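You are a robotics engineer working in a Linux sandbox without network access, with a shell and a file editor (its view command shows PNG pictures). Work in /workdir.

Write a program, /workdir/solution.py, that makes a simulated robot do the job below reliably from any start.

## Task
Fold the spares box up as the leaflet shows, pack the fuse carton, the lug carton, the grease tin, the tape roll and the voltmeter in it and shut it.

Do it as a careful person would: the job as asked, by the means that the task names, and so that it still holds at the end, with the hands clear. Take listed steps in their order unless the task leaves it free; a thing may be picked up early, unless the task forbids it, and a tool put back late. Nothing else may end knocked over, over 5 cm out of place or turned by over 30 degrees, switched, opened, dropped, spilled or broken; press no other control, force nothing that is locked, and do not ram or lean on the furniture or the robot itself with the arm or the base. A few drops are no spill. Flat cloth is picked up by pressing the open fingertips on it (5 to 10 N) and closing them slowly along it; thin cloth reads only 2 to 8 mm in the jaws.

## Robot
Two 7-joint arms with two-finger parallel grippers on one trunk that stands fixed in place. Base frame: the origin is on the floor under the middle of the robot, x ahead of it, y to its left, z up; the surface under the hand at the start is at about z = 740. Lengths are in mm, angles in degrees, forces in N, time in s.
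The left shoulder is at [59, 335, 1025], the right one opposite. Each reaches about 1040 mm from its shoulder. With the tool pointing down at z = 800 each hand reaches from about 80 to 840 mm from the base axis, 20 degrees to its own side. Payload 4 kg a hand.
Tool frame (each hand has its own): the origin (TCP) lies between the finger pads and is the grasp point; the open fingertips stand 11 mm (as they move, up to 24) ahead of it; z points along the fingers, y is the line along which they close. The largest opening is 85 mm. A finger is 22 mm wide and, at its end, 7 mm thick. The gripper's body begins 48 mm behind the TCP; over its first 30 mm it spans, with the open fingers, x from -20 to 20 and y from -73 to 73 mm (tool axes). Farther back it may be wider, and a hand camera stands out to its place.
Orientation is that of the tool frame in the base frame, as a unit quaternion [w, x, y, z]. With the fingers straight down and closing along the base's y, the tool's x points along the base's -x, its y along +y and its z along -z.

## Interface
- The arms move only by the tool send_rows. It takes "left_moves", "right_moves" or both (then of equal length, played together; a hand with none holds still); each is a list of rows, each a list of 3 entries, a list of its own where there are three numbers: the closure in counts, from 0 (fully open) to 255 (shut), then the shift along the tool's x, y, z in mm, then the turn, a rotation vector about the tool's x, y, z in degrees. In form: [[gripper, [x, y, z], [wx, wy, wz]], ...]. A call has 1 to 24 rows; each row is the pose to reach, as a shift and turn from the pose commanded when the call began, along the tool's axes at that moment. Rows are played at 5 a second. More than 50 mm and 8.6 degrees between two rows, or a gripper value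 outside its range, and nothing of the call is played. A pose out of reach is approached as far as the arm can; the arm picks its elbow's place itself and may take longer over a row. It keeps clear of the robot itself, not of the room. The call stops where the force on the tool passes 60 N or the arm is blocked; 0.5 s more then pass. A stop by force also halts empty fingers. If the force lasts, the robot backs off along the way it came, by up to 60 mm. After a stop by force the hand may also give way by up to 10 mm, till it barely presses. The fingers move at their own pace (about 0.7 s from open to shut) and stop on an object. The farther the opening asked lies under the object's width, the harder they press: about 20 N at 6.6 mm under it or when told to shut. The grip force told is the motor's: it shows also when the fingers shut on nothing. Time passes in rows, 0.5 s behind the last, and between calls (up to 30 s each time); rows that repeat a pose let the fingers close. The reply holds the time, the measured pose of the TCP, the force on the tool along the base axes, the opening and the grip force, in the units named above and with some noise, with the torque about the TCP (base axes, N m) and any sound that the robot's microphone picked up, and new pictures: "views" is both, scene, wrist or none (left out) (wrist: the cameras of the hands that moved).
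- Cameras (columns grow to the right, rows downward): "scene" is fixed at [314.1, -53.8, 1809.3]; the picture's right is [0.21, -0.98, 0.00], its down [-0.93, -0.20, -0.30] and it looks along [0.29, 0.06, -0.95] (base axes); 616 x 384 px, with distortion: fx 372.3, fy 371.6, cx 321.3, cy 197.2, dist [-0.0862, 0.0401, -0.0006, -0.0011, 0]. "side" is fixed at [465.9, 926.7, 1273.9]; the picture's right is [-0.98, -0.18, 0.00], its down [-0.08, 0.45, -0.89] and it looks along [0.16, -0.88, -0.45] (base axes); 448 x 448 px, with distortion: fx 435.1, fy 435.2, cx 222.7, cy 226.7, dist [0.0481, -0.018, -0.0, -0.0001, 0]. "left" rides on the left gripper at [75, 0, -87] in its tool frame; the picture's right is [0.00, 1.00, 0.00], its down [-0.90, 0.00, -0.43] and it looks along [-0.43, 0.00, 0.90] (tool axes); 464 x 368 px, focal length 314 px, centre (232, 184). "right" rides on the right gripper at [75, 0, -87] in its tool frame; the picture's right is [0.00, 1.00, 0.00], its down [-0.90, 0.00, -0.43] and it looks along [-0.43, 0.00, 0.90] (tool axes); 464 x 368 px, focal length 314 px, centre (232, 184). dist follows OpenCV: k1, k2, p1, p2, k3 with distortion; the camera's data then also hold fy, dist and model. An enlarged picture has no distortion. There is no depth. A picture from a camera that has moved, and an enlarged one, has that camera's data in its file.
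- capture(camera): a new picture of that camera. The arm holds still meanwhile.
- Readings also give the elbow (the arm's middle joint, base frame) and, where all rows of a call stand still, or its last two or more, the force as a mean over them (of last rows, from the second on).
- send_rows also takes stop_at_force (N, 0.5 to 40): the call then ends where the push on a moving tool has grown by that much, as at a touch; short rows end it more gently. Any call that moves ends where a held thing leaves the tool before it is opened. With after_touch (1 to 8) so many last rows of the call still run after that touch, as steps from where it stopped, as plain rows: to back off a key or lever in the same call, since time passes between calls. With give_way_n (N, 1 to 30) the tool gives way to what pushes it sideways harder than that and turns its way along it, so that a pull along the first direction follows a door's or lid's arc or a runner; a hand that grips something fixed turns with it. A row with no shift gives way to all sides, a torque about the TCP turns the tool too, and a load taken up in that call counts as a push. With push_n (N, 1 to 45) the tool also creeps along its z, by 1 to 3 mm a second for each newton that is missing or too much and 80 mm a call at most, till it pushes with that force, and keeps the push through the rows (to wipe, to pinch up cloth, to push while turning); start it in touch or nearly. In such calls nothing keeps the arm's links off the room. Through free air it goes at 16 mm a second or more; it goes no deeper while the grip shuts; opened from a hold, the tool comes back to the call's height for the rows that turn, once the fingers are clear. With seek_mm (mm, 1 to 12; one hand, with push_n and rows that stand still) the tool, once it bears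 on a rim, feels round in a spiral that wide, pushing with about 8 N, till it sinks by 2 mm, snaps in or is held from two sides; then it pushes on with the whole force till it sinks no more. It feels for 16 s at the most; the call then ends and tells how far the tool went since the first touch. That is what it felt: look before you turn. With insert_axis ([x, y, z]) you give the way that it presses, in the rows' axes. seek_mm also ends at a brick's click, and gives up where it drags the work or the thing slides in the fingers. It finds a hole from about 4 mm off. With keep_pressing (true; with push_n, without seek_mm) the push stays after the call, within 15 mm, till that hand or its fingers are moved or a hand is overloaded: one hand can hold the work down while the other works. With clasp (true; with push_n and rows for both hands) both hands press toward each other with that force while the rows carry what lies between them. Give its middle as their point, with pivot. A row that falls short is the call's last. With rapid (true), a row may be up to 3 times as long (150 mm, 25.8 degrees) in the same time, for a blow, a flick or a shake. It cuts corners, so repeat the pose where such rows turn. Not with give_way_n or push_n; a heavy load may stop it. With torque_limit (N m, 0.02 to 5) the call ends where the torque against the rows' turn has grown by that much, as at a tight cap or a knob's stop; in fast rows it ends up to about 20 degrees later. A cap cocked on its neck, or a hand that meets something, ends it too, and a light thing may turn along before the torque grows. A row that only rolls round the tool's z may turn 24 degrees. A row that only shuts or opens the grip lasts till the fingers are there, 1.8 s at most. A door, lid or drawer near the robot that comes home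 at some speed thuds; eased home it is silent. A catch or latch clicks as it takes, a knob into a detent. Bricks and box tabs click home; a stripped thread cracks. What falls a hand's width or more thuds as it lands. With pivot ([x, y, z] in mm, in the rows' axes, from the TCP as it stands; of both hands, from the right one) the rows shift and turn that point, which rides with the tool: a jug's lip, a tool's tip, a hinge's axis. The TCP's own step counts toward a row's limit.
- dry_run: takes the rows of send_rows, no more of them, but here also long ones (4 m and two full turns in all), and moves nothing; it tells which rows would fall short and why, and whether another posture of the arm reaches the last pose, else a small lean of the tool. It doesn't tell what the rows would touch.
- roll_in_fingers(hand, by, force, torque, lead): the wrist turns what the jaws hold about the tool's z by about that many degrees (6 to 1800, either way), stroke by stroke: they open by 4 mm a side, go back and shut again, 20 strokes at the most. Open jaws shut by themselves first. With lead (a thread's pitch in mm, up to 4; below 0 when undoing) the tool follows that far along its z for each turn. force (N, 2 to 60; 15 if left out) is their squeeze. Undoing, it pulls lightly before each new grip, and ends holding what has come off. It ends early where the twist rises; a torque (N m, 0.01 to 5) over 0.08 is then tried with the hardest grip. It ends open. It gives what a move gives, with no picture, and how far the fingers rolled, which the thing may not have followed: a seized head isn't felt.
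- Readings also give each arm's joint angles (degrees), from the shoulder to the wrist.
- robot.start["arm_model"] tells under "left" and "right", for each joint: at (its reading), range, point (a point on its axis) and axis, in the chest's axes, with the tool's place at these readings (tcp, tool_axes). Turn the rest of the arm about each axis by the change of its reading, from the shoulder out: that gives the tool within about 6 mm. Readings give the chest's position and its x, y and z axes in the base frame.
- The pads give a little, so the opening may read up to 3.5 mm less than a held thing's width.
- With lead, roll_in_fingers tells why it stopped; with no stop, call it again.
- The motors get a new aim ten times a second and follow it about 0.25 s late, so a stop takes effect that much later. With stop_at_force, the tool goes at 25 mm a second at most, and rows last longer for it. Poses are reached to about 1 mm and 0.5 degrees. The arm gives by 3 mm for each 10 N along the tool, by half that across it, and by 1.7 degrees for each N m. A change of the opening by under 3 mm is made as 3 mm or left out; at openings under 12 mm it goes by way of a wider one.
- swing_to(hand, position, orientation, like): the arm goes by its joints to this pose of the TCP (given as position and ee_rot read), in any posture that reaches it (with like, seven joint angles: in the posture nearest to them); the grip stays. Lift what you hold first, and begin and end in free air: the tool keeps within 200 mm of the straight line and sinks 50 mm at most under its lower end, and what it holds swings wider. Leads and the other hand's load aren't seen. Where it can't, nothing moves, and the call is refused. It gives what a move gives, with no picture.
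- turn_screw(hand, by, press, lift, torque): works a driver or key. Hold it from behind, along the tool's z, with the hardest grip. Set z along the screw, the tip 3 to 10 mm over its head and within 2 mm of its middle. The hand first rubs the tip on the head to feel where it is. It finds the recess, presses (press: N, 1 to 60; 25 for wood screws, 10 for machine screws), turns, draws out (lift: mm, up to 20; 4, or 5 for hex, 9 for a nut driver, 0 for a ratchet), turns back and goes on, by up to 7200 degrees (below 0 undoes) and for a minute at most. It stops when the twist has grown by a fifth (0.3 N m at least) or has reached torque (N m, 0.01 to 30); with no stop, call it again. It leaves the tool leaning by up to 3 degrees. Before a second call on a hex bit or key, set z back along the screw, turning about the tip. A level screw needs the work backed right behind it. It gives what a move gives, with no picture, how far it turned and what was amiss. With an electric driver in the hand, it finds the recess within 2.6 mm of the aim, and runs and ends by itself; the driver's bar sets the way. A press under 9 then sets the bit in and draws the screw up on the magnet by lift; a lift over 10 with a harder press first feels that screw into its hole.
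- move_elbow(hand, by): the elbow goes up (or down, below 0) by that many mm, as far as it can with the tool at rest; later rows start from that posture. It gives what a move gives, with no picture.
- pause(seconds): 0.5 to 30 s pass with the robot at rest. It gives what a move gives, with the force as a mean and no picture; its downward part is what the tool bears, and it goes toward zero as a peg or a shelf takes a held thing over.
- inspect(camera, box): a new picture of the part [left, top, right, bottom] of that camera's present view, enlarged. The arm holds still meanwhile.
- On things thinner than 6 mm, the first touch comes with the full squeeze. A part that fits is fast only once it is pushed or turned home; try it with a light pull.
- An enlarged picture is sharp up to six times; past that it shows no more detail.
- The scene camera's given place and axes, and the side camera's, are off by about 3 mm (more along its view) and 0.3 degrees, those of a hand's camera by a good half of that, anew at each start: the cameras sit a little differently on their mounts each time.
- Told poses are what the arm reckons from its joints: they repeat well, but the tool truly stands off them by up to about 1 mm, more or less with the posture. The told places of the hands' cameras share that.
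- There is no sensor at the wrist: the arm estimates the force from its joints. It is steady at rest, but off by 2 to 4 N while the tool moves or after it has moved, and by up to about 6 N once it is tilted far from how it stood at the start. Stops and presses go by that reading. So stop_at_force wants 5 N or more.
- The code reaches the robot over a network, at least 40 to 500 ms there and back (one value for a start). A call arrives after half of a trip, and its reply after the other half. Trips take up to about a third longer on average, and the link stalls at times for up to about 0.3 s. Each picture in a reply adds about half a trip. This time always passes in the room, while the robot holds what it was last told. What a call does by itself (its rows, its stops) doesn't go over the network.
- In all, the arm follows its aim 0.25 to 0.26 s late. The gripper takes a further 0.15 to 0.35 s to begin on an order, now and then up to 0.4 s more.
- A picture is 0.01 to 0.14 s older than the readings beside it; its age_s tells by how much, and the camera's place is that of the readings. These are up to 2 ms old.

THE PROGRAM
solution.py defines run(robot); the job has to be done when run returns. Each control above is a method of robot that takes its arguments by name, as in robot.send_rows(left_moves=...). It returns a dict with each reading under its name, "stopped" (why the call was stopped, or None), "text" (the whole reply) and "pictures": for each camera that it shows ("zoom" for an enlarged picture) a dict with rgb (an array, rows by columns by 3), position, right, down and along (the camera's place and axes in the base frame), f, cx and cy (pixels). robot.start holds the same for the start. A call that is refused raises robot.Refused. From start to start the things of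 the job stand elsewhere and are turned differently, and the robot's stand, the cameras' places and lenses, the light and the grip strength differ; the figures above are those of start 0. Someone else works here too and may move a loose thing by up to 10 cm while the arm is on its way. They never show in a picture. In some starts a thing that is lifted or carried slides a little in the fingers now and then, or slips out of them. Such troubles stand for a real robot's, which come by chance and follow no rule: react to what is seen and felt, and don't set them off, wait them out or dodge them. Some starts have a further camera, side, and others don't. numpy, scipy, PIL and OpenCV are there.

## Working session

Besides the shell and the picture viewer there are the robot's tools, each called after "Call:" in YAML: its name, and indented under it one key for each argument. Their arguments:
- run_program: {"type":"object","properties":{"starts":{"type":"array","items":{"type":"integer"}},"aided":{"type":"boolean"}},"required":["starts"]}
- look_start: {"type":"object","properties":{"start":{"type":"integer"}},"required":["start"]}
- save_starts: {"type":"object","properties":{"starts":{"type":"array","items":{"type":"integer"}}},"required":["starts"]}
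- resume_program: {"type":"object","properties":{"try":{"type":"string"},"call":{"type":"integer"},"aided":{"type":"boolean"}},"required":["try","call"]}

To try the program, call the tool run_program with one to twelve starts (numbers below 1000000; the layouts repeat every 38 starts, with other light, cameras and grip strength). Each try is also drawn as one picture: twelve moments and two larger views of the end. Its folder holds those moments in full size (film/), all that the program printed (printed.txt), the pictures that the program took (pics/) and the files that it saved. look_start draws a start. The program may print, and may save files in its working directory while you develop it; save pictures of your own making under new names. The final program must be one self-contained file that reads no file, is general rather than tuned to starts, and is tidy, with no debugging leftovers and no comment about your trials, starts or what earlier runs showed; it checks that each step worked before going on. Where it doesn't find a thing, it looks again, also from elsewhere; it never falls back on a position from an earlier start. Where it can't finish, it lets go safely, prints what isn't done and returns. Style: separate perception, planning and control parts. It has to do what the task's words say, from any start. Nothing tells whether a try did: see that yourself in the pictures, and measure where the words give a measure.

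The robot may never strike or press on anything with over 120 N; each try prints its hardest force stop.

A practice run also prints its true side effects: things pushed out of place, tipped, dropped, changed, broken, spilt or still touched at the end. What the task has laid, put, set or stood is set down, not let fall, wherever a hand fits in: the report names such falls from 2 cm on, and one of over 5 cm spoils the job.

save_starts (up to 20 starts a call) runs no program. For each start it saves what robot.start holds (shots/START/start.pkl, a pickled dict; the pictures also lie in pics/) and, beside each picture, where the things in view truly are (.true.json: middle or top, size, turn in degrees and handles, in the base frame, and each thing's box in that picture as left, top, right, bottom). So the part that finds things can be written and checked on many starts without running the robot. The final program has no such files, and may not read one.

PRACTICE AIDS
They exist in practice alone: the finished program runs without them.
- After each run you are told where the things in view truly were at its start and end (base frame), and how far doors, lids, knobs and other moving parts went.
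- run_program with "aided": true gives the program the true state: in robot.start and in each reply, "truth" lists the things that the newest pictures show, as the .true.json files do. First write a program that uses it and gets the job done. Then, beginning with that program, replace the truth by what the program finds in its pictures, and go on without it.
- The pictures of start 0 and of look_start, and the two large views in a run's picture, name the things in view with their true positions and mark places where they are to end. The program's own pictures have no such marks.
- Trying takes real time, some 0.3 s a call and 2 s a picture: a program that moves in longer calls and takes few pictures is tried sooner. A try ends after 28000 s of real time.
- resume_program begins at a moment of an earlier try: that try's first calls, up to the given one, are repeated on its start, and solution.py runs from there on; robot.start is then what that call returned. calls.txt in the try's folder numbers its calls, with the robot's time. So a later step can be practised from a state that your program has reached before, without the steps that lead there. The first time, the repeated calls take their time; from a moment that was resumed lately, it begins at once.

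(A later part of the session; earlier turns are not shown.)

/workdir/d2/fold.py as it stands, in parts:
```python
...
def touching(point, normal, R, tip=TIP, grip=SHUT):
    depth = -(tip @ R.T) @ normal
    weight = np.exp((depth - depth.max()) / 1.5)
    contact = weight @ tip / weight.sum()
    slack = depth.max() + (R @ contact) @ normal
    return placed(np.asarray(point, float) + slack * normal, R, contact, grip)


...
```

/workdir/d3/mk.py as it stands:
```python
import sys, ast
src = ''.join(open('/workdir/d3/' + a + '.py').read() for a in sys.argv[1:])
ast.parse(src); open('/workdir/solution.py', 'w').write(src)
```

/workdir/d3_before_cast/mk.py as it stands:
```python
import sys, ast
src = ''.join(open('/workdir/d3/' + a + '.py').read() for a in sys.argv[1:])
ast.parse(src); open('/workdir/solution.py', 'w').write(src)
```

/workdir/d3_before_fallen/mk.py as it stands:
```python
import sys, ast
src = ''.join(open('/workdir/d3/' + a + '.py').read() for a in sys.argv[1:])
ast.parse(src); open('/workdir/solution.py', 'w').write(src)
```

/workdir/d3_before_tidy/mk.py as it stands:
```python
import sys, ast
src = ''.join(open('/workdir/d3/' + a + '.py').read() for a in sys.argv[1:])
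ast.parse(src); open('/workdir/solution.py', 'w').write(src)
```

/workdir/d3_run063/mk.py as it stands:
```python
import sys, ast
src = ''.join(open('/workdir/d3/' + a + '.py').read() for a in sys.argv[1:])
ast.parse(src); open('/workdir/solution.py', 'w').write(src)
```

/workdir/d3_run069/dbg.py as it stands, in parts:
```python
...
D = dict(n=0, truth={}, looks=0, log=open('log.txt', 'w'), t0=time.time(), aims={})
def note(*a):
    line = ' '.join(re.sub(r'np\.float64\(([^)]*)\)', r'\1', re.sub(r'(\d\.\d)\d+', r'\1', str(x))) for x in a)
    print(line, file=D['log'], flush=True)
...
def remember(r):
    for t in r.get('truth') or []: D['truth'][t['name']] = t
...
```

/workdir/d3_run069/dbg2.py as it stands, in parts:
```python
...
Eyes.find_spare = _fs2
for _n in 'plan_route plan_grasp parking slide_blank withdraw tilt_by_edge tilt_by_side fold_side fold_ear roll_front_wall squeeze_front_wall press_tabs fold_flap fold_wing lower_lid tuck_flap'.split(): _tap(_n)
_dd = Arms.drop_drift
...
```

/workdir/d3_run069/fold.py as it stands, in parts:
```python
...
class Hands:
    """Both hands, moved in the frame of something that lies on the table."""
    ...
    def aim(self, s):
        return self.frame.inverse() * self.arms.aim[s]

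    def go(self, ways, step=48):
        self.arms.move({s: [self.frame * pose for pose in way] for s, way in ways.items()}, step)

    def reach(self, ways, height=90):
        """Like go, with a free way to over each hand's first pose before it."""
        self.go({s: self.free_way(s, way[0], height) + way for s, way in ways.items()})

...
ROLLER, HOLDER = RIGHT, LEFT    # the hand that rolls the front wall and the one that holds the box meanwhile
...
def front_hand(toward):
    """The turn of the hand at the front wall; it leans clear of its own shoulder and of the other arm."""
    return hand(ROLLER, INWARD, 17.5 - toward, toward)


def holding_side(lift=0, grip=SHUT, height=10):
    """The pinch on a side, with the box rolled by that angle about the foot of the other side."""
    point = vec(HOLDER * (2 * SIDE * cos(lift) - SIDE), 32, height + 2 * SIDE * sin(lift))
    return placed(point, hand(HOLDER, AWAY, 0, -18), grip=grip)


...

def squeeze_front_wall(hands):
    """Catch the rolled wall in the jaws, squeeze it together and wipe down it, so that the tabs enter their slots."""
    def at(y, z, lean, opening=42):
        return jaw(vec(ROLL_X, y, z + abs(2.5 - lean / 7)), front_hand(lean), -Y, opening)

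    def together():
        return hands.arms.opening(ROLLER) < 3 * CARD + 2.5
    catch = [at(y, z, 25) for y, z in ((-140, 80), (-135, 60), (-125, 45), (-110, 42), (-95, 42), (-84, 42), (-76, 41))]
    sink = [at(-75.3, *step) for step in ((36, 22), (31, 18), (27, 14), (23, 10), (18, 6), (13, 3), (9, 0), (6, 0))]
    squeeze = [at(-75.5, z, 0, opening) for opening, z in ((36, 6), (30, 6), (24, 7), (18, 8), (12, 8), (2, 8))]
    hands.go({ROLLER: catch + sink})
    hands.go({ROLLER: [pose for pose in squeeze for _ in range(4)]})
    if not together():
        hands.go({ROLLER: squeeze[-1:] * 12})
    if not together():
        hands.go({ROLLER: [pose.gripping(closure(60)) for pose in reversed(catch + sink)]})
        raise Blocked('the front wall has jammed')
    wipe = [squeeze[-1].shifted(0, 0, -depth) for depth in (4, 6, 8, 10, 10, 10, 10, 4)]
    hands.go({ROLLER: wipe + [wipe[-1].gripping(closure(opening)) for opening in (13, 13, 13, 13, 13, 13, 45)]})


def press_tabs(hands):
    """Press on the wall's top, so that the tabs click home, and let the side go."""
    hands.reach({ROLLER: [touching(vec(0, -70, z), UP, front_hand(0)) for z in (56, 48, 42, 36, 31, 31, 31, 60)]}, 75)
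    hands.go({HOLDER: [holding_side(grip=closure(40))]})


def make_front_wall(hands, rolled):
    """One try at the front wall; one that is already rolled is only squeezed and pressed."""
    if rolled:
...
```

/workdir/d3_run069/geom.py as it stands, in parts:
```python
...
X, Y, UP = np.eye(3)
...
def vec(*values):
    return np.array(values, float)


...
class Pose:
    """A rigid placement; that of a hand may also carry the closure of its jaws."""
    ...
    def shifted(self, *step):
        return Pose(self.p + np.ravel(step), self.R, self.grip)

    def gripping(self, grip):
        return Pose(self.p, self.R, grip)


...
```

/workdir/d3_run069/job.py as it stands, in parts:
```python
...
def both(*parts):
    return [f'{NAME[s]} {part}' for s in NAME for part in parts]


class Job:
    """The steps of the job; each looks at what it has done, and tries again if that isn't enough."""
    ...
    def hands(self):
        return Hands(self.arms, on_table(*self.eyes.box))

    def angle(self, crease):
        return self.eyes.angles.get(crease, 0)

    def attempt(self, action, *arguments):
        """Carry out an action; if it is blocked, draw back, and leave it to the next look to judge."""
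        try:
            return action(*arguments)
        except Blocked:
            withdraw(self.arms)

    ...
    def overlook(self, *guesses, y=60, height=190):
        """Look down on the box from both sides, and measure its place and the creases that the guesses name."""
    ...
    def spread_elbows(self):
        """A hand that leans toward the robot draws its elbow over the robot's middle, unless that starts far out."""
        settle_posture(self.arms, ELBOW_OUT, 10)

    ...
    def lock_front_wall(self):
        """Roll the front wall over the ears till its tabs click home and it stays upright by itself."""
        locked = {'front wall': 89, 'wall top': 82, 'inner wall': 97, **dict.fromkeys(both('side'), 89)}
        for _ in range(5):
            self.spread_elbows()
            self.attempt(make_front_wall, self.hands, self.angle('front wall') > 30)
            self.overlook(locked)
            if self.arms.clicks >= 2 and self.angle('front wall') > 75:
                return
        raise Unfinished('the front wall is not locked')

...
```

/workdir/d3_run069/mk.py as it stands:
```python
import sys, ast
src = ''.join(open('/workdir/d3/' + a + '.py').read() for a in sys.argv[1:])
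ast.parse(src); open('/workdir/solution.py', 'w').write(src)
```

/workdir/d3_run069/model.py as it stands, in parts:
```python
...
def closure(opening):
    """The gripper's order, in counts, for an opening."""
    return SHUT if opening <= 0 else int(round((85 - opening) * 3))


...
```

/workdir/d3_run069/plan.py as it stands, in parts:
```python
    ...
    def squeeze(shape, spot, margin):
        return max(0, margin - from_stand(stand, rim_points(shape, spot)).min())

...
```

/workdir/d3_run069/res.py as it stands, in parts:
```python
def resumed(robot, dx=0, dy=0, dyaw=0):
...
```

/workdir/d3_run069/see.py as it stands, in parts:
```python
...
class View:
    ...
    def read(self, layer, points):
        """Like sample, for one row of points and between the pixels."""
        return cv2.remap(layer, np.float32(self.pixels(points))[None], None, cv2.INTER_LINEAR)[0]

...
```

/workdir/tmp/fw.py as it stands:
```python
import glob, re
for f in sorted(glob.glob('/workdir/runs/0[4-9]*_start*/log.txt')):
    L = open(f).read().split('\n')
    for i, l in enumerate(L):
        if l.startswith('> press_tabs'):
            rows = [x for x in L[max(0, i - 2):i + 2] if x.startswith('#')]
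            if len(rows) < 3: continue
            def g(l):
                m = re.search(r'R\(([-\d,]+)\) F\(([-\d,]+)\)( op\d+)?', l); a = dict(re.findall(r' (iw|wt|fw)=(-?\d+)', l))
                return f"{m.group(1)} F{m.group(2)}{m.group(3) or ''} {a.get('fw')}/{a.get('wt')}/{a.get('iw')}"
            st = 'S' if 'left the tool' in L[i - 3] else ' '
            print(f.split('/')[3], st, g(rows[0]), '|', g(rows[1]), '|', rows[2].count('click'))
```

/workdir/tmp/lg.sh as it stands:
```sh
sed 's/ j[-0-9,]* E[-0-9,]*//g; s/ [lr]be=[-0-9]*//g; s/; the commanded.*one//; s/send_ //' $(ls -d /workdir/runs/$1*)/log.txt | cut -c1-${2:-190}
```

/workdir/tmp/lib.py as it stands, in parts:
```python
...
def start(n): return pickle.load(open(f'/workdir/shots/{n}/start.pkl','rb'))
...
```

```bash
cd /workdir; python tmp/fw.py | tail -45; for d in runs/068_start*; do echo $d; grep -A8 '> squeeze_front' $d/log.txt | sed 's/ j[-0-9,]* E[-0-9,]*//g; s/ [lr]be=[-0-9]*//g; s/send_ //' | cut -c1-200; done | head -60
```

```text
052_start72 S -64,-71,12 F-2,3,3 op9 90/71/109 | -64,-71,12 F-1,1,0 op45 90/77/102 | 2
052_start73   -64,-72,12 F-2,4,-0 op9 90/71/109 | -64,-74,11 F-1,1,-1 op46 90/75/104 | 2
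052_start74 S -64,-70,11 F-0,3,-1 op9 90/71/109 | -64,-71,10 F2,2,1 op46 90/74/105 | 2
052_start75 S -62,-70,10 F1,4,1 op9 90/77/103 | -63,-70,10 F0,-1,2 op45 90/78/101 | 2
052_start90 S -63,-71,12 F3,5,2 op9 90/71/109 | -63,-71,12 F2,1,-1 op45 90/78/101 | 2
054_start76   -62,-71,11 F1,6,1 op9 90/71/109 | -62,-72,12 F0,2,1 op45 90/72/106 | 2
054_start77   -64,-70,11 F1,4,-0 op9 90/71/109 | -64,-71,11 F1,0,-1 op45 90/76/103 | 2
054_start78 S -63,-71,10 F2,3,3 op9 90/71/110 | -64,-72,11 F-1,-1,2 op45 90/76/103 | 2
054_start79   -63,-72,12 F-1,3,2 op9 90/72/109 | -63,-72,11 F1,1,-0 op46 90/74/105 | 2
054_start81   -63,-72,12 F1,3,0 op9 90/71/109 | -63,-74,11 F1,-1,-0 op46 90/75/104 | 2
054_start83   -65,-71,13 F-1,3,2 op9 90/70/110 | -64,-72,11 F1,0,0 op45 90/75/104 | 2
054_start84 S -62,-72,12 F0,4,6 op9 90/70/110 | -63,-71,12 F-0,-0,2 op45 90/75/104 | 2
054_start85   -64,-71,12 F3,2,1 op9 90/71/109 | -64,-72,12 F2,0,-0 op45 90/73/106 | 2
061_start79 S -63,-71,11 F-1,2,3 op9 90/70/110 | -63,-72,11 F-0,-0,-0 op45 90/73/106 | 2
062_start82   -63,-71,10 F2,3,1 op9 90/71/109 | -63,-72,11 F1,1,1 op46 90/76/103 | 2
062_start86   -64,-70,13 F3,3,2 op9 90/71/109 | -63,-72,11 F3,1,-1 op45 90/75/104 | 2
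062_start87 S -63,-71,10 F0,2,1 op9 90/74/107 | -64,-71,11 F0,-1,0 op45 90/74/105 | 2
062_start88 S -64,-71,12 F1,1,2 op9 90/70/110 | -64,-72,11 F0,0,-0 op45 90/74/105 | 2
062_start89   -64,-71,11 F-1,4,-4 op9 90/71/109 | -64,-73,11 F-1,-0,-3 op45 90/76/103 | 2
062_start91 S -62,-70,11 F-1,2,1 op9 90/71/110 | -62,-73,11 F-1,-2,3 op45 90/74/104 | 2
062_start92   -63,-70,11 F2,2,-1 op10 90/71/109 | -64,-72,11 F1,-0,-0 op45 90/75/104 | 2
062_start93   -62,-70,11 F5,4,-0 op9 90/72/108 | -63,-71,11 F6,-1,2 op46 90/77/102 | 2
062_start95   -61,-71,11 F3,4,1 op9 90/71/110 | -62,-72,11 F2,3,2 op45 90/73/106 | 2
062_start96 S -64,-70,13 F2,7,1 op10 90/71/109 | -64,-72,12 F-0,3,-1 op45 90/79/100 | 2
062_start97 S -61,-71,11 F-0,3,-0 op9 90/71/109 | -61,-72,11 F-1,-0,-0 op45 90/74/105 | 2
064_start119   -63,-71,10 F0,2,-2 op10 90/71/109 | -64,-72,11 F-1,1,-1 op46 90/77/102 | 2
064_start136 S -63,-71,12 F3,2,2 op9 90/71/109 | -63,-73,11 F1,0,0 op45 90/73/106 | 2
064_start137 S -64,-71,11 F-0,2,2 op9 90/71/109 | -65,-71,11 F-1,1,-1 op45 90/72/107 | 2
064_start147   -63,-71,10 F-0,3,-4 op9 90/71/110 | -63,-71,11 F0,1,-0 op45 90/72/106 | 2
065_start136 S -65,-72,12 F1,4,1 op9 90/71/109 | -64,-73,11 F1,-1,1 op45 90/72/106 | 2
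065_start137 S -64,-69,11 F-0,4,3 op10 90/70/109 | -64,-70,11 F-2,2,1 op45 88/69/86 | 0
065_start137 S -63,-71,10 F-1,3,0 op9 90/70/110 | -64,-72,11 F-1,1,2 op45 88/68/87 | 0
065_start137 S -63,-71,11 F1,4,0 op9 90/70/110 | -64,-71,11 F0,2,0 op46 90/70/108 | 2
065_start147   -62,-71,11 F1,2,-1 op9 90/72/109 | -62,-72,11 F-0,-0,-2 op46 90/73/106 | 2
065_start60   -63,-71,11 F-0,5,0 op9 90/70/110 | -63,-71,12 F-0,1,-0 op46 90/74/105 | 2
065_start83   -64,-70,11 F1,3,2 op9 90/71/109 | -64,-72,11 F1,0,-0 op45 90/74/105 | 2
065_start89 S -63,-71,12 F0,3,2 op9 90/71/109 | -63,-71,12 F-0,-0,-2 op45 90/74/104 | 2
068_start119 S -63,-72,11 F3,3,0 op9 90/70/110 | -62,-73,7 F0,0,-2 op46 90/77/102 | 2
068_start137   -63,-71,11 F-0,2,-0 op9 90/70/110 | -63,-71,7 F-2,1,1 op46 90/74/104 | 2
068_start147 S -63,-70,10 F0,2,-1 op9 90/71/109 | -63,-71,6 F1,-2,-1 op45 90/74/105 | 2
068_start52   -63,-72,12 F2,2,5 op9 90/72/108 | -63,-72,6 F2,0,-1 op45 89/80/99 | 0
068_start64   -63,-70,11 F1,1,0 op10 90/70/110 | -63,-72,7 F1,0,3 op45 90/75/104 | 2
068_start75 S -64,-70,11 F1,3,3 op9 90/70/110 | -64,-71,6 F1,-1,1 op46 90/76/103 | 2
068_start93 S -63,-71,11 F2,5,2 op9 90/71/109 | -64,-73,7 F4,2,0 op46 90/78/100 | 2
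068_start96 S -64,-71,12 F-0,7,2 op9 90/70/110 | -65,-73,6 F-1,4,-1 op45 89/80/99 | 0
runs/068_start119
> squeeze_front_wall
#117 254s L(-101,31,9) F(-0,-1,22) op3 R(-63,-57,8) F(1,2,2) op43 lfe=89 ls=90 iw=45 fw=87 wt=89 rfe=89 B502,-50,741/-90/0 
#118 257s L(-101,31,9) F(0,1,1) op3 R(-62,-64,9) F(1,-0,-1) op24 lfe=90 ls=90 iw=70 fw=89 wt=91 rfe=90 B499,-50,742/-91/0 stopped in row 11 (right hand): the held thing left the tool; the commanded po
#119 260s L(-101,31,9) F(-1,-2,21) op3 R(-63,-72,11) F(3,3,0) op9 lfe=90 ls=90 iw=110 fw=90 wt=70 rfe=90 B499,-50,743/-91/1 
#120 265s L(-101,31,9) F(-1,-2,21) op3 R(-62,-73,7) F(0,0,-2) op46 lfe=90 ls=90 fw=90 iw=102 wt=77 rfe=90 B499,-50,741/-91/0 
> press_tabs
#121 269s L(-101,31,9) F(-1,-1,21) op3 R(-11,-72,63) F(-1,0,-3) ls=90 wt=87 iw=92 fw=89 lfe=90 rfe=90 rs=89 B499,-50,741/-91/0  heard: click, click
#122 271s L(-105,30,9) F(1,1,-0) op40 R(-13,-72,63) F(-1,0,-3) ls=90 wt=87 iw=92 fw=89 lfe=90 rfe=90 rs=89 B499,-52,742/-91/0 
#123 275s L(-104,56,189) F(-1,0,-0) R(96,60,189) F(-3,1,-2) ls=90 rs=89 rfe=90 lfe=90 wt=87 B499,-52,742/-91/0 
runs/068_start137
> squeeze_front_wall
#151 273s L(-101,35,10) F(-4,-0,23) op3 R(-63,-55,8) F(-1,3,2) op43 lfe=89 ls=90 iw=45 fw=87 wt=89 rfe=89 B498,-99,741/-90/0 
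#152 279s L(-102,34,10) F(-3,-1,23) op3 R(-63,-71,11) F(-0,2,-0) op9 lfe=90 ls=92 iw=110 fw=90 wt=70 rfe=90 B496,-100,745/-91/2 
#153 283s L(-102,34,10) F(-3,-1,23) op3 R(-63,-71,7) F(-2,1,1) op46 lfe=90 ls=90 iw=104 fw=90 wt=74 rfe=90 B496,-100,741/-91/0 
> press_tabs
#154 287s L(-102,34,10) F(-2,-1,23) op3 R(-11,-71,63) F(-1,1,-1) wt=89 ls=90 iw=90 fw=89 lfe=90 rfe=90 rs=89 B496,-100,741/-91/0  heard: click, click
#155 288s L(-105,31,10) F(0,-0,0) op40 R(-12,-70,63) F(-1,1,-1) wt=89 ls=90 iw=90 fw=89 lfe=90 rfe=90 rs=89 B496,-101,741/-91/0 
#156 293s L(-103,59,189) F(-1,0,-0) R(97,61,190) F(-2,2,0) ls=90 rs=89 rfe=90 lfe=90 wt=89 B496,-101,741/-91/0 
  drift 0.8 0.2
runs/068_start147
> squeeze_front_wall
#120 287s L(-101,34,9) F(-3,-0,20) op3 R(-64,-56,8) F(0,-1,4) op43 lfe=89 ls=90 iw=48 fw=87 wt=87 rfe=89 B487,-150,741/-89/0 
#121 291s L(-101,34,9) F(-1,1,1) op3 R(-63,-64,10) F(2,1,-2) op24 lfe=90 ls=91 iw=82 fw=88 wt=80 rfe=90 B484,-150,744/-90/1 stopped in row 12 (right hand): the held thing left the tool; the commanded 
#122 295s L(-101,34,9) F(-2,-2,22) op3 R(-63,-70,10) F(0,2,-1) op9 lfe=90 ls=91 iw=109 fw=90 wt=71 rfe=90 B484,-150,743/-90/1 
#123 300s L(-100,34,9) F(-2,-2,22) op3 R(-63,-71,6) F(1,-2,-1) op45 lfe=90 ls=90 fw=90 iw=105 wt=74 rfe=90 B484,-150,741/-90/0 
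> press_tabs
#124 304s L(-100,34,9) F(-2,-1,19) op3 R(-11,-70,63) F(1,-1,-1) wt=90 ls=90 iw=89 fw=89 lfe=90 rfe=90 rs=89 B484,-150,741/-90/0  heard: click, click
#125 306s L(-101,34,9) F(-0,1,-0) op40 R(-10,-68,63) F(1,-1,-2) wt=90 ls=90 iw=89 fw=89 lfe=90 rfe=90 rs=89 B482,-149,741/-90/0 
#126 311s L(-100,62,189) F(-1,1,0) R(100,61,189) F(1,-1,-2) rs=89 ls=90 rfe=90 lfe=90 wt=90 B482,-149,741/-90/0 
runs/068_start52
> squeeze_front_wall
#74 192s L(-101,32,6) F(-2,-0,17) op3 R(-63,-56,8) F(2,2,2) op42 lfe=90 ls=90 iw=43 fw=88 wt=92 rfe=89 B498,-60,741/-90/0 
#75 195s L(-101,34,6) F(-0,-1,-0) op3 R(-64,-62,11) F(1,1,0) op26 lfe=90 ls=90 iw=60 fw=89 wt=97 rfe=90 B495,-61,742/-90/0 stopped in row 11 (right hand): the held thing left the tool; the commanded p
#76 198s L(-102,32,6) F(-1,-2,15) op3 R(-63,-70,12) F(1,4,4) op14 lfe=90 ls=90 iw=101 fw=89 wt=72 rfe=90 B495,-61,741/-91/0 
#77 202s L(-102,32,6) F(-1,-2,15) op3 R(-63,-72,12) F(2,2,5) op9 lfe=90 ls=90 iw=108 fw=90 wt=72 rfe=90 B495,-61,741/-91/0 
#78 206s L(-102,32,6) F(-1,-2,15) op3 R(-63,-72,6) F(2,0,-1) op45 lfe=90 ls=90 iw=99 fw=89 wt=80 rfe=90 B495,-61,741/-91/0  heard: click, click
> press_tabs
#79 210s L(-102,32,6) F(-0,-2,15) op3 R(-10,-71,63) F(1,1,-0) wt=90 ls=90 iw=89 fw=89 lfe=90 rfe=90 rs=89 B495,-61,741/-91/0 
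#80 212s L(-101,34,10) F(-0,-0,-1) op40 R(-10,-70,63) F(1,1,-0) wt=90 ls=90 iw=89 fw=89 lfe=90 rfe=90 rs=89 B494,-59,741/-90/0 
runs/068_start64
> squeeze_front_wall
#118 236s L(-102,34,8) F(-2,-0,19) op3 R(-64,-55,8) F(1,2,5) op43 lfe=90 ls=90 iw=40 fw=88 wt=93 rfe=90 B498,-52,741/-89/0 
#119 242s L(-101,34,7) F(0,-3,17) op3 R(-63,-70,11) F(1,1,0) op10 lfe=90 ls=92 iw=110 fw=90 wt=70 rfe=90 B494,-52,745/-90/2 
#120 246s L(-101,33,7) F(-0,-3,14) op3 R(-63,-72,7) F(1,0,3) op45 lfe=90 ls=90 iw=104 fw=90 wt=75 rfe=90 B495,-52,741/-90/0 
> press_tabs
#121 251s L(-101,33,7) F(-0,-3,14) op3 R(-11,-71,64) F(0,-1,-0) ls=90 wt=90 iw=89 fw=89 lfe=90 rfe=90 rs=89 B495,-52,741/-90/0  heard: click, click
#122 252s L(-104,31,10) F(1,-1,-2) op40 R(-12,-70,64) F(0,-1,-0) ls=90 wt=90 iw=89 fw=89 lfe=90 rfe=90 rs=89 B495,-53,741/-90/0 
#123 256s L(-103,59,190) F(1,2,-3) R(97,60,190) F(-0,1,2) ls=90 rs=89 lfe=90 rfe=90 wt=90 B495,-53,741/-90/0 
  drift 0.1 0.2
runs/068_start75
> squeeze_front_wall
#117 236s L(-101,33,10) F(-4,-0,24) op3 R(-64,-55,8) F(1,1,4) op43 lfe=90 ls=90 iw=44 fw=87 wt=91 rfe=89 B499,-40,741/-90/0 
#118 238s L(-102,32,10) F(-1,-1,3) op3 R(-62,-61,7) F(2,-0,3) op30 lfe=90 ls=90 iw=75 fw=88 wt=80 rfe=89 B497,-40,742/-91/0 stopped in row 7 (right hand): the held thing left the tool; the commanded p
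#119 242s L(-101,34,9) F(-2,-4,25) op3 R(-64,-70,11) F(1,3,3) op9 lfe=90 ls=90 iw=110 fw=90 wt=70 rfe=90 B497,-41,741/-90/0 
#120 247s L(-101,34,9) F(-2,-3,25) op3 R(-64,-71,6) F(1,-1,1) op46 lfe=90 ls=90 fw=90 iw=103 wt=76 rfe=90 B497,-41,741/-90/0 
> press_tabs
#121 251s L(-101,33,9) F(-2,-3,25) op3 R(-13,-72,63) F(0,-0,1) wt=87 ls=90 iw=92 fw=89 lfe=90 rfe=90 rs=89 B498,-41,741/-90/0  heard: click, click
#122 252s L(-102,32,10) F(-0,1,1) op40 R(-12,-70,63) F(0,-0,1) wt=87 ls=90 iw=92 fw=89 lfe=90 rfe=90 rs=89 B497,-40,741/-90/0 
#123 257s L(-102,60,190) F(-1,0,-1) R(100,59,190) F(-0,-2,1) rs=89 ls=90 rfe=90 lfe=90 wt=87 B497,-40,741/-90/0 
```

```bash
cd /workdir; python - <<'E'
import re
p='d3/fold.py'; s=open(p).read()
s=s.replace('''def squeeze_front_wall(hands):
    """Catch the rolled wall in the jaws, squeeze it together and wipe down it, so that the tabs enter their slots."""
''','''def squeeze_front_wall(hands):
    """Catch the rolled wall in the jaws and squeeze it together, which brings the tabs over their slots."""
''')
s=s.replace('''    wipe = [squeeze[-1].shifted(0, 0, -depth) for depth in (4, 6, 8, 10, 10, 10, 10, 4)]
    hands.go({ROLLER: wipe + [wipe[-1].gripping(closure(opening)) for opening in (13, 13, 13, 13, 13, 13, 45)]})


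def press_tabs(hands):
    """Press on the wall's top, so that the tabs click home, and let the side go."""
    hands.reach({ROLLER: [touching(vec(0, -70, z), UP, front_hand(0)) for z in (56, 48, 42, 36, 31, 31, 31, 60)]}, 75)
    hands.go({HOLDER: [holding_side(grip=closure(40))]})


def make_front_wall(hands, rolled):
''','''

def wipe_front_wall(hands, force):
    """Push the squeezing hand down till it meets a force, so that it drags the tabs into their slots, and open it."""
    here = hands.aim(ROLLER)
    hands.go({ROLLER: [here.shifted(0, 0, -depth) for depth in (4, 6, 8, 10, 10, 10, 10)]})
    for depth in range(13, 35, 3):
        if hands.arms.force(ROLLER)[2] > force:
            break
        hands.go({ROLLER: [here.shifted(0, 0, -depth)] * 3})
    eased = here.shifted(0, 0, -4)
    hands.go({ROLLER: [eased] + [eased.gripping(closure(opening)) for opening in (13, 13, 13, 13, 13, 13, 45)]})


def press_tabs(hands):
    """Press on the wall's top, so that the tabs click home, and let the side go."""
    hands.reach({ROLLER: [touching(vec(0, -70, z), UP, front_hand(0)) for z in (56, 48, 42, 36, 31, 29, 29, 60)]}, 75)
    hands.go({HOLDER: [holding_side(grip=closure(40))]})


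def make_front_wall(hands, rolled, force):
''')
s=s.replace('''    squeeze_front_wall(hands)
    press_tabs(hands)
''','''    squeeze_front_wall(hands)
    wipe_front_wall(hands, force)
    press_tabs(hands)
''')
open(p,'w').write(s)
p='d3/job.py'; s=open(p).read()
s=s.replace('''        for _ in range(5):
            self.spread_elbows()
            self.attempt(make_front_wall, self.hands, self.angle('front wall') > 30)
''','''        for force in (5, 45, 48, 48, 48):       # gently at first
            self.spread_elbows()
            self.attempt(make_front_wall, self.hands, self.angle('front wall') > 30, force)
''')
open(p,'w').write(s)
p='d3/dbg2.py'; s=open(p).read()
s=s.replace('squeeze_front_wall press_tabs','squeeze_front_wall wipe_front_wall press_tabs')
open(p,'w').write(s)
E
diff d3_run069/fold.py d3/fold.py; diff d3_run069/job.py d3/job.py
cat > d3/r2.py <<'E'

def run(robot):
    job = resumed(robot); arms = job.arms; e = job.eyes
    locked = {'front wall': 89, 'wall top': 82, 'inner wall': 97, **dict.fromkeys(both('side'), 89)}
    job.overlook(locked)
    for force in (45, 48, 48):
        job.spread_elbows()
        job.attempt(make_front_wall, job.hands, job.angle('front wall') > 30, force)
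        job.overlook(locked)
        if job.arms.clicks >= 2 and job.angle('front wall') > 75:
            print('locked'); return
E
python d3/mk.py geom model see poses plan ctrl fold job dbg dbg2 res r2; sed -n 95,125p runs/069_start179/calls.txt | tr '\n' ';'; grep -n 'front wall' d3/see.py
```

```text
141c141
<     """Catch the rolled wall in the jaws, squeeze it together and wipe down it, so that the tabs enter their slots."""
---
>     """Catch the rolled wall in the jaws and squeeze it together, which brings the tabs over their slots."""
157,158c157,168
<     wipe = [squeeze[-1].shifted(0, 0, -depth) for depth in (4, 6, 8, 10, 10, 10, 10, 4)]
<     hands.go({ROLLER: wipe + [wipe[-1].gripping(closure(opening)) for opening in (13, 13, 13, 13, 13, 13, 45)]})
---
> 
> 
> def wipe_front_wall(hands, force):
>     """Push the squeezing hand down till it meets a force, so that it drags the tabs into their slots, and open it."""
>     here = hands.aim(ROLLER)
>     hands.go({ROLLER: [here.shifted(0, 0, -depth) for depth in (4, 6, 8, 10, 10, 10, 10)]})
>     for depth in range(13, 35, 3):
>         if hands.arms.force(ROLLER)[2] > force:
>             break
>         hands.go({ROLLER: [here.shifted(0, 0, -depth)] * 3})
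>     eased = here.shifted(0, 0, -4)
>     hands.go({ROLLER: [eased] + [eased.gripping(closure(opening)) for opening in (13, 13, 13, 13, 13, 13, 45)]})
163c173
<     hands.reach({ROLLER: [touching(vec(0, -70, z), UP, front_hand(0)) for z in (56, 48, 42, 36, 31, 31, 31, 60)]}, 75)
---
>     hands.reach({ROLLER: [touching(vec(0, -70, z), UP, front_hand(0)) for z in (56, 48, 42, 36, 31, 29, 29, 60)]}, 75)
167c177
< def make_front_wall(hands, rolled):
---
> def make_front_wall(hands, rolled, force):
174a185
>     wipe_front_wall(hands, force)
327c327
<         for _ in range(5):
---
>         for force in (5, 45, 48, 48, 48):       # gently at first
329c329
<             self.attempt(make_front_wall, self.hands, self.angle('front wall') > 30)
---
>             self.attempt(make_front_wall, self.hands, self.angle('front wall') > 30, force)
95 180.3 s capture;96 180.6 s capture;97 184.5 s send_rows;98 188.1 s send_rows;99 192.3 s pause;100 193.9 s send_rows;101 196.4 s send_rows;102 199.8 s send_rows;103 204.0 s pause;104 205.7 s send_rows;105 209.2 s send_rows;106 209.3 s capture;107 209.6 s capture;108 211.7 s swing_to;109 214.2 s swing_to;110 218.5 s send_rows;111 220.0 s send_rows;112 223.0 s send_rows;113 228.5 s send_rows;114 230.1 s send_rows;115 232.8 s pause;116 235.1 s send_rows;117 238.8 s send_rows;118 242.1 s send_rows;119 245.3 s send_rows;120 249.6 s send_rows;121 253.8 s send_rows;122 255.1 s send_rows;123 259.6 s send_rows;124 259.8 s capture;125 260.0 s capture;
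```

Call:
resume_program:
  try: "069_start165"
  call: 110
  aided: true

```text
start 165: the program ran to its end; ended at 332 s after 32 calls; force stops 0; side effects: none; picture: runs/075_start165/film.png
truly, at the start (base frame, mm): spares box middle [589.0, -6.0, 741.0], turned -145.0 degrees; fuse carton middle [425.0, 455.0, 749.0], turned -85.0 degrees; spares box inside top [590.0, -7.0, 743.0], turned -145.0 degrees; lug carton middle [538.0, 328.0, 750.0], turned -56.0 degrees; grease tin middle [426.0, 209.0, 749.0], turned -67.0 degrees; tape roll middle [328.0, 86.0, 749.0], turned 4.0 degrees; voltmeter middle [366.0, -142.0, 750.0], turned 131.0 degrees; spares box right side middle [487.0, -76.0, 741.0], turned to 0.0 degrees (shut 90.0, open 0.0); leaflet middle [785.0, 381.0, 873.0], turned -95.0 degrees; spares box right back ear middle [542.0, -155.0, 741.0], turned to 0.0 degrees (shut 90.0, open 0.0); spares box right front ear middle [431.0, 6.0, 741.0], turned to -0.0 degrees (shut 90.0, open 0.0); spares box front wall middle [534.0, 74.0, 741.0], turned to -0.0 degrees (shut 90.0, open 0.0); spares box back wall middle [644.0, -85.0, 741.0], turned to -0.0 degrees (shut 90.0, open 0.0); spares box right lid wing middle [604.0, -228.0, 741.0], turned to 0.0 degrees (shut 90.0, open 0.0); spares box wall top middle [519.0, 95.0, 741.0], turned to -0.0 degrees (shut 90.0, open 0.0); spares box inner wall middle [505.0, 116.0, 741.0], turned to 0.0 degrees (shut 90.0, open 0.0)
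truly, at the end (base frame, mm): spares box middle [499.0, -86.0, 741.0], turned -90.0 degrees; fuse carton middle [425.0, 455.0, 749.0], turned -85.0 degrees; spares box inside top [501.0, -86.0, 743.0], turned -90.0 degrees; lug carton middle [538.0, 328.0, 750.0], turned -56.0 degrees; grease tin middle [426.0, 209.0, 749.0], turned -67.0 degrees; tape roll middle [328.0, 86.0, 749.0], turned 4.0 degrees; voltmeter middle [327.0, -270.0, 750.0], turned 131.0 degrees; spares box right back ear middle [571.0, -162.0, 764.0], turned to 86.6 degrees (shut 90.0, open 0.0); spares box left back ear middle [571.0, -10.0, 764.0], turned to 88.2 degrees (shut 90.0, open 0.0); spares box right side middle [499.0, -188.0, 764.0], turned to 88.9 degrees (shut 90.0, open 0.0); spares box left side middle [500.0, 16.0, 764.0], turned to 89.8 degrees (shut 90.0, open 0.0); spares box right front ear middle [428.0, -159.0, 765.0], turned to 89.6 degrees (shut 90.0, open 0.0); spares box left front ear middle [429.0, -12.0, 764.0], turned to 89.6 degrees (shut 90.0, open 0.0); spares box wall top middle [428.0, -85.0, 787.0], turned to 84.0 degrees (shut 90.0, open 0.0); spares box back wall middle [596.0, -86.0, 742.0], turned to 0.1 degrees (shut 90.0, open 0.0); spares box right lid wing middle [690.0, -200.0, 742.0], turned to 1.3 degrees (shut 90.0, open 0.0)
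truly, parts that move: spares box right side turns from 90 (shut) to 0 (open) degrees: 0 at the start, 0 to 89 on the way, 88.9 at the end; spares box right back ear turns from 90 (shut) to 0 (open) degrees: 0 at the start, 0 to 86.7 on the way, 86.6 at the end; spares box right front ear turns from 90 (shut) to 0 (open) degrees: -0 at the start, -0 to 89.8 on the way, 89.6 at the end; spares box front wall turns from 90 (shut) to 0 (open) degrees: -0 at the start, -0 to 90.3 on the way, 89.4 at the end; spares box back wall turns from 90 (shut) to 0 (open) degrees: -0 at the start, -0 to 0.8 on the way, 0.1 at the end; spares box right lid wing turns from 90 (shut) to 0 (open) degrees: 0 at the start, 0 to 1.3 on the way, 1.3 at the end; spares box wall top turns from 90 (shut) to 0 (open) degrees: -0 at the start, -0 to 88.7 on the way, 84 at the end; spares box inner wall turns from 90 (shut) to 0 (open) degrees: 0 at the start, 0 to 115 on the way, 95 at the end
#17 301s send_ L(-102,32,9) F(0,-0,3) op3 j-29,17,79,-39 E429,218,1193 R(-64,-58,8) F(-1,-0,-1) op36 j-46,46,28,20 E390,-341,1285 lfe=90 ls=90 lbe=88 iw=96 fw=88 wt=47 rfe=89 B499,-85,742/-90/0 stopped in row 4 (right hand): the held thing left the tool; the commanded pose is now the measured one
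#18 304s send_ L(-102,32,9) F(1,-0,3) op3 j-29,16,79,-39 E429,219,1195 R(-63,-61,9) F(-1,1,-1) op30 j-46,46,28,20 E388,-339,1288 lfe=90 ls=90 lbe=88 iw=100 fw=88 wt=51 rfe=89 B499,-85,742/-90/0 stopped in row 5 (right hand): the held thing left the tool; the commanded pose is now the measured one
locked
```

```bash
cd /workdir; sh tmp/lg.sh 075 170
```

```text
#4 269s L(-100,60,190) F(0,-1,0) R(100,60,189) F(-1,0,-1) rs=84 ls=85 rfe=88 lfe=87 B498,-84,741/-90/0 
  drift 0.4 0.8
look1 #6 269s/69 look_at_box B(498,-83,-90)e(-0,1,0) True q77 fw=30 wt=45 iw=97/56 ls=86/85 rs=83/84 clicks=0 [0.7]
#7 273s swing L(-100,60,190) F(1,-1,-1) R(100,60,189) F(-1,0,-1) rs=84 ls=85 rfe=88 lfe=87 B498,-84,741/-90/0 
#8 274s swing L(-100,60,190) F(1,-1,-0) R(100,60,190) F(-2,-1,-1) ls=85 rs=84 lfe=87 rfe=88 B498,-84,741/-90/0 
> roll_front_wall
#9 279s L(-103,32,10) F(1,3,1) op50 R(-53,-185,9) F(2,1,0) ls=85 wt=26 lfe=87 iw=56 fw=42 B498,-84,741/-90/0 
#10 280s L(-102,32,9) F(2,2,0) op3 R(-53,-185,9) F(2,2,0) ls=90 wt=26 lfe=87 iw=56 fw=42 B498,-84,742/-90/0 
#11 283s L(-102,33,9) F(-3,-4,25) op3 R(-53,-154,9) F(4,1,0) ls=90 wt=26 iw=56 lfe=87 fw=42 rfe=88 B498,-84,741/-90/0 
#12 289s L(-102,33,9) F(-3,-3,24) op3 R(-73,-29,37) F(-1,-2,-1) ls=90 lfe=87 iw=57 fw=47 wt=32 rfe=88 B498,-84,741/-90/0 
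#13 291s L(-102,33,9) F(-3,-3,24) op3 R(-73,-33,18) F(1,0,1) ls=90 lfe=87 iw=58 fw=44 wt=32 rfe=88 B498,-84,741/-90/0 
#14 293s pause L(-102,33,9) F(-3,-3,24) op3 R(-73,-33,18) F(1,-0,-0) ls=90 lfe=87 iw=58 fw=44 wt=32 rfe=88 B498,-84,741/-90/0 
#15 296s L(-102,33,9) F(-3,-3,24) op3 R(-63,-111,96) F(2,2,-0) ls=90 iw=58 wt=32 lfe=87 fw=44 rfe=88 B498,-84,741/-90/0 
> squeeze_front_wall
#16 300s L(-101,33,9) F(-2,-3,24) op3 R(-63,-56,8) F(-0,-2,1) op42 lfe=90 ls=90 iw=82 fw=88 wt=50 rfe=89 B499,-84,741/-90/0 
#17 301s L(-102,32,9) F(0,-0,3) op3 R(-64,-58,8) F(-1,-0,-1) op36 lfe=90 ls=90 iw=96 fw=88 wt=47 rfe=89 B499,-85,742/-90/0 stopped in row 4 (right hand): the held thing l
#18 304s L(-102,32,9) F(1,-0,3) op3 R(-63,-61,9) F(-1,1,-1) op30 lfe=90 ls=90 iw=100 fw=88 wt=51 rfe=89 B499,-85,742/-90/0 stopped in row 5 (right hand): the held thing l
#19 308s L(-102,32,9) F(-2,-2,23) op3 R(-64,-71,11) F(-0,4,-2) op9 lfe=90 ls=90 iw=115 fw=90 wt=65 rfe=90 B499,-85,741/-90/0 
> wipe_front_wall 45
#20 310s L(-102,32,9) F(-2,-2,23) op3 R(-64,-70,11) F(4,1,18) op9 lfe=90 ls=90 iw=115 fw=90 wt=65 rfe=90 B499,-85,741/-90/0 
#21 311s L(-102,32,9) F(-2,-1,22) op3 R(-64,-70,10) F(6,-1,25) op9 lfe=90 ls=90 iw=114 fw=90 wt=66 rfe=90 B499,-85,741/-90/0 
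#22 312s L(-102,33,9) F(-2,-1,22) op3 R(-65,-70,9) F(6,-1,29) op9 lfe=90 ls=90 iw=111 fw=90 wt=69 rfe=90 B499,-85,741/-90/0 
#23 314s L(-102,33,9) F(-2,-1,22) op3 R(-65,-70,7) F(5,-3,32) op9 lfe=90 ls=90 iw=108 fw=90 wt=72 rfe=90 B499,-85,741/-90/0 
#24 315s L(-102,33,9) F(-1,-1,22) op3 R(-65,-70,7) F(6,-3,37) op9 lfe=90 ls=90 iw=103 fw=90 wt=78 rfe=90 B499,-85,741/-90/0 
#25 316s L(-102,33,9) F(-1,-0,22) op3 R(-65,-70,6) F(7,-4,42) op10 lfe=90 ls=90 iw=101 fw=90 wt=80 rfe=90 B499,-85,741/-90/0 
#26 318s L(-102,33,9) F(-2,0,22) op3 R(-65,-70,6) F(9,-5,48) op10 lfe=90 ls=90 iw=100 fw=90 wt=80 rfe=90 B499,-85,741/-90/0  heard: click, click
#27 321s L(-102,33,9) F(-2,-1,23) op3 R(-63,-72,6) F(-1,1,-1) op46 lfe=90 ls=90 fw=90 iw=100 wt=79 rfe=90 B499,-85,741/-90/0 
> press_tabs
#28 325s L(-102,33,9) F(-2,-1,22) op3 R(-12,-71,64) F(0,0,-1) ls=90 wt=84 iw=95 fw=89 lfe=90 rfe=90 rs=89 B499,-85,741/-90/0 
#29 327s L(-104,31,9) F(1,-1,0) op40 R(-13,-71,63) F(0,1,-1) ls=90 wt=84 iw=95 fw=89 lfe=90 rfe=90 rs=89 B499,-86,741/-90/0 
#30 331s L(-103,59,190) F(-0,-2,0) R(97,59,189) F(-1,-0,-2) rs=89 ls=90 rfe=90 lfe=90 wt=84 B499,-86,741/-90/0 
  drift 1.1 1.2
look2 #32 331s/175 look_at_box B(499,-86,-90)e(0,0,0) True q77 fw=87/89 wt=82/84 iw=97/95 ls=89/90 rs=89/89 clicks=2 [0.5]
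```

```bash
cd /workdir; cat > d3/r4.py <<'E'

_sq = squeeze_front_wall
def squeeze_front_wall(hands):
    if not D.get('once'):
        D['once'] = True
        note('offset', D['dy'])
        hands = Hands(hands.arms, hands.frame * Pose([0, D['dy'], 0], np.eye(3)))
    _sq(hands)

def run(robot):
    D['dy'] = (4, 6, 8, -5)[int(abs(robot.start['left_position'][0]) * 10) % 4]
    job = Job(robot); remember(robot.start)
    try:
        for step in (job.begin, job.place_blank, job.fold_sides, job.fold_ears, job.lock_front_wall): step()
        print('locked', D['dy'])
    except Unfinished as e:
        print(e, D['dy'])
E
python d3/mk.py geom model see poses plan ctrl fold job dbg dbg2 r4
```

```text
(no output)
```

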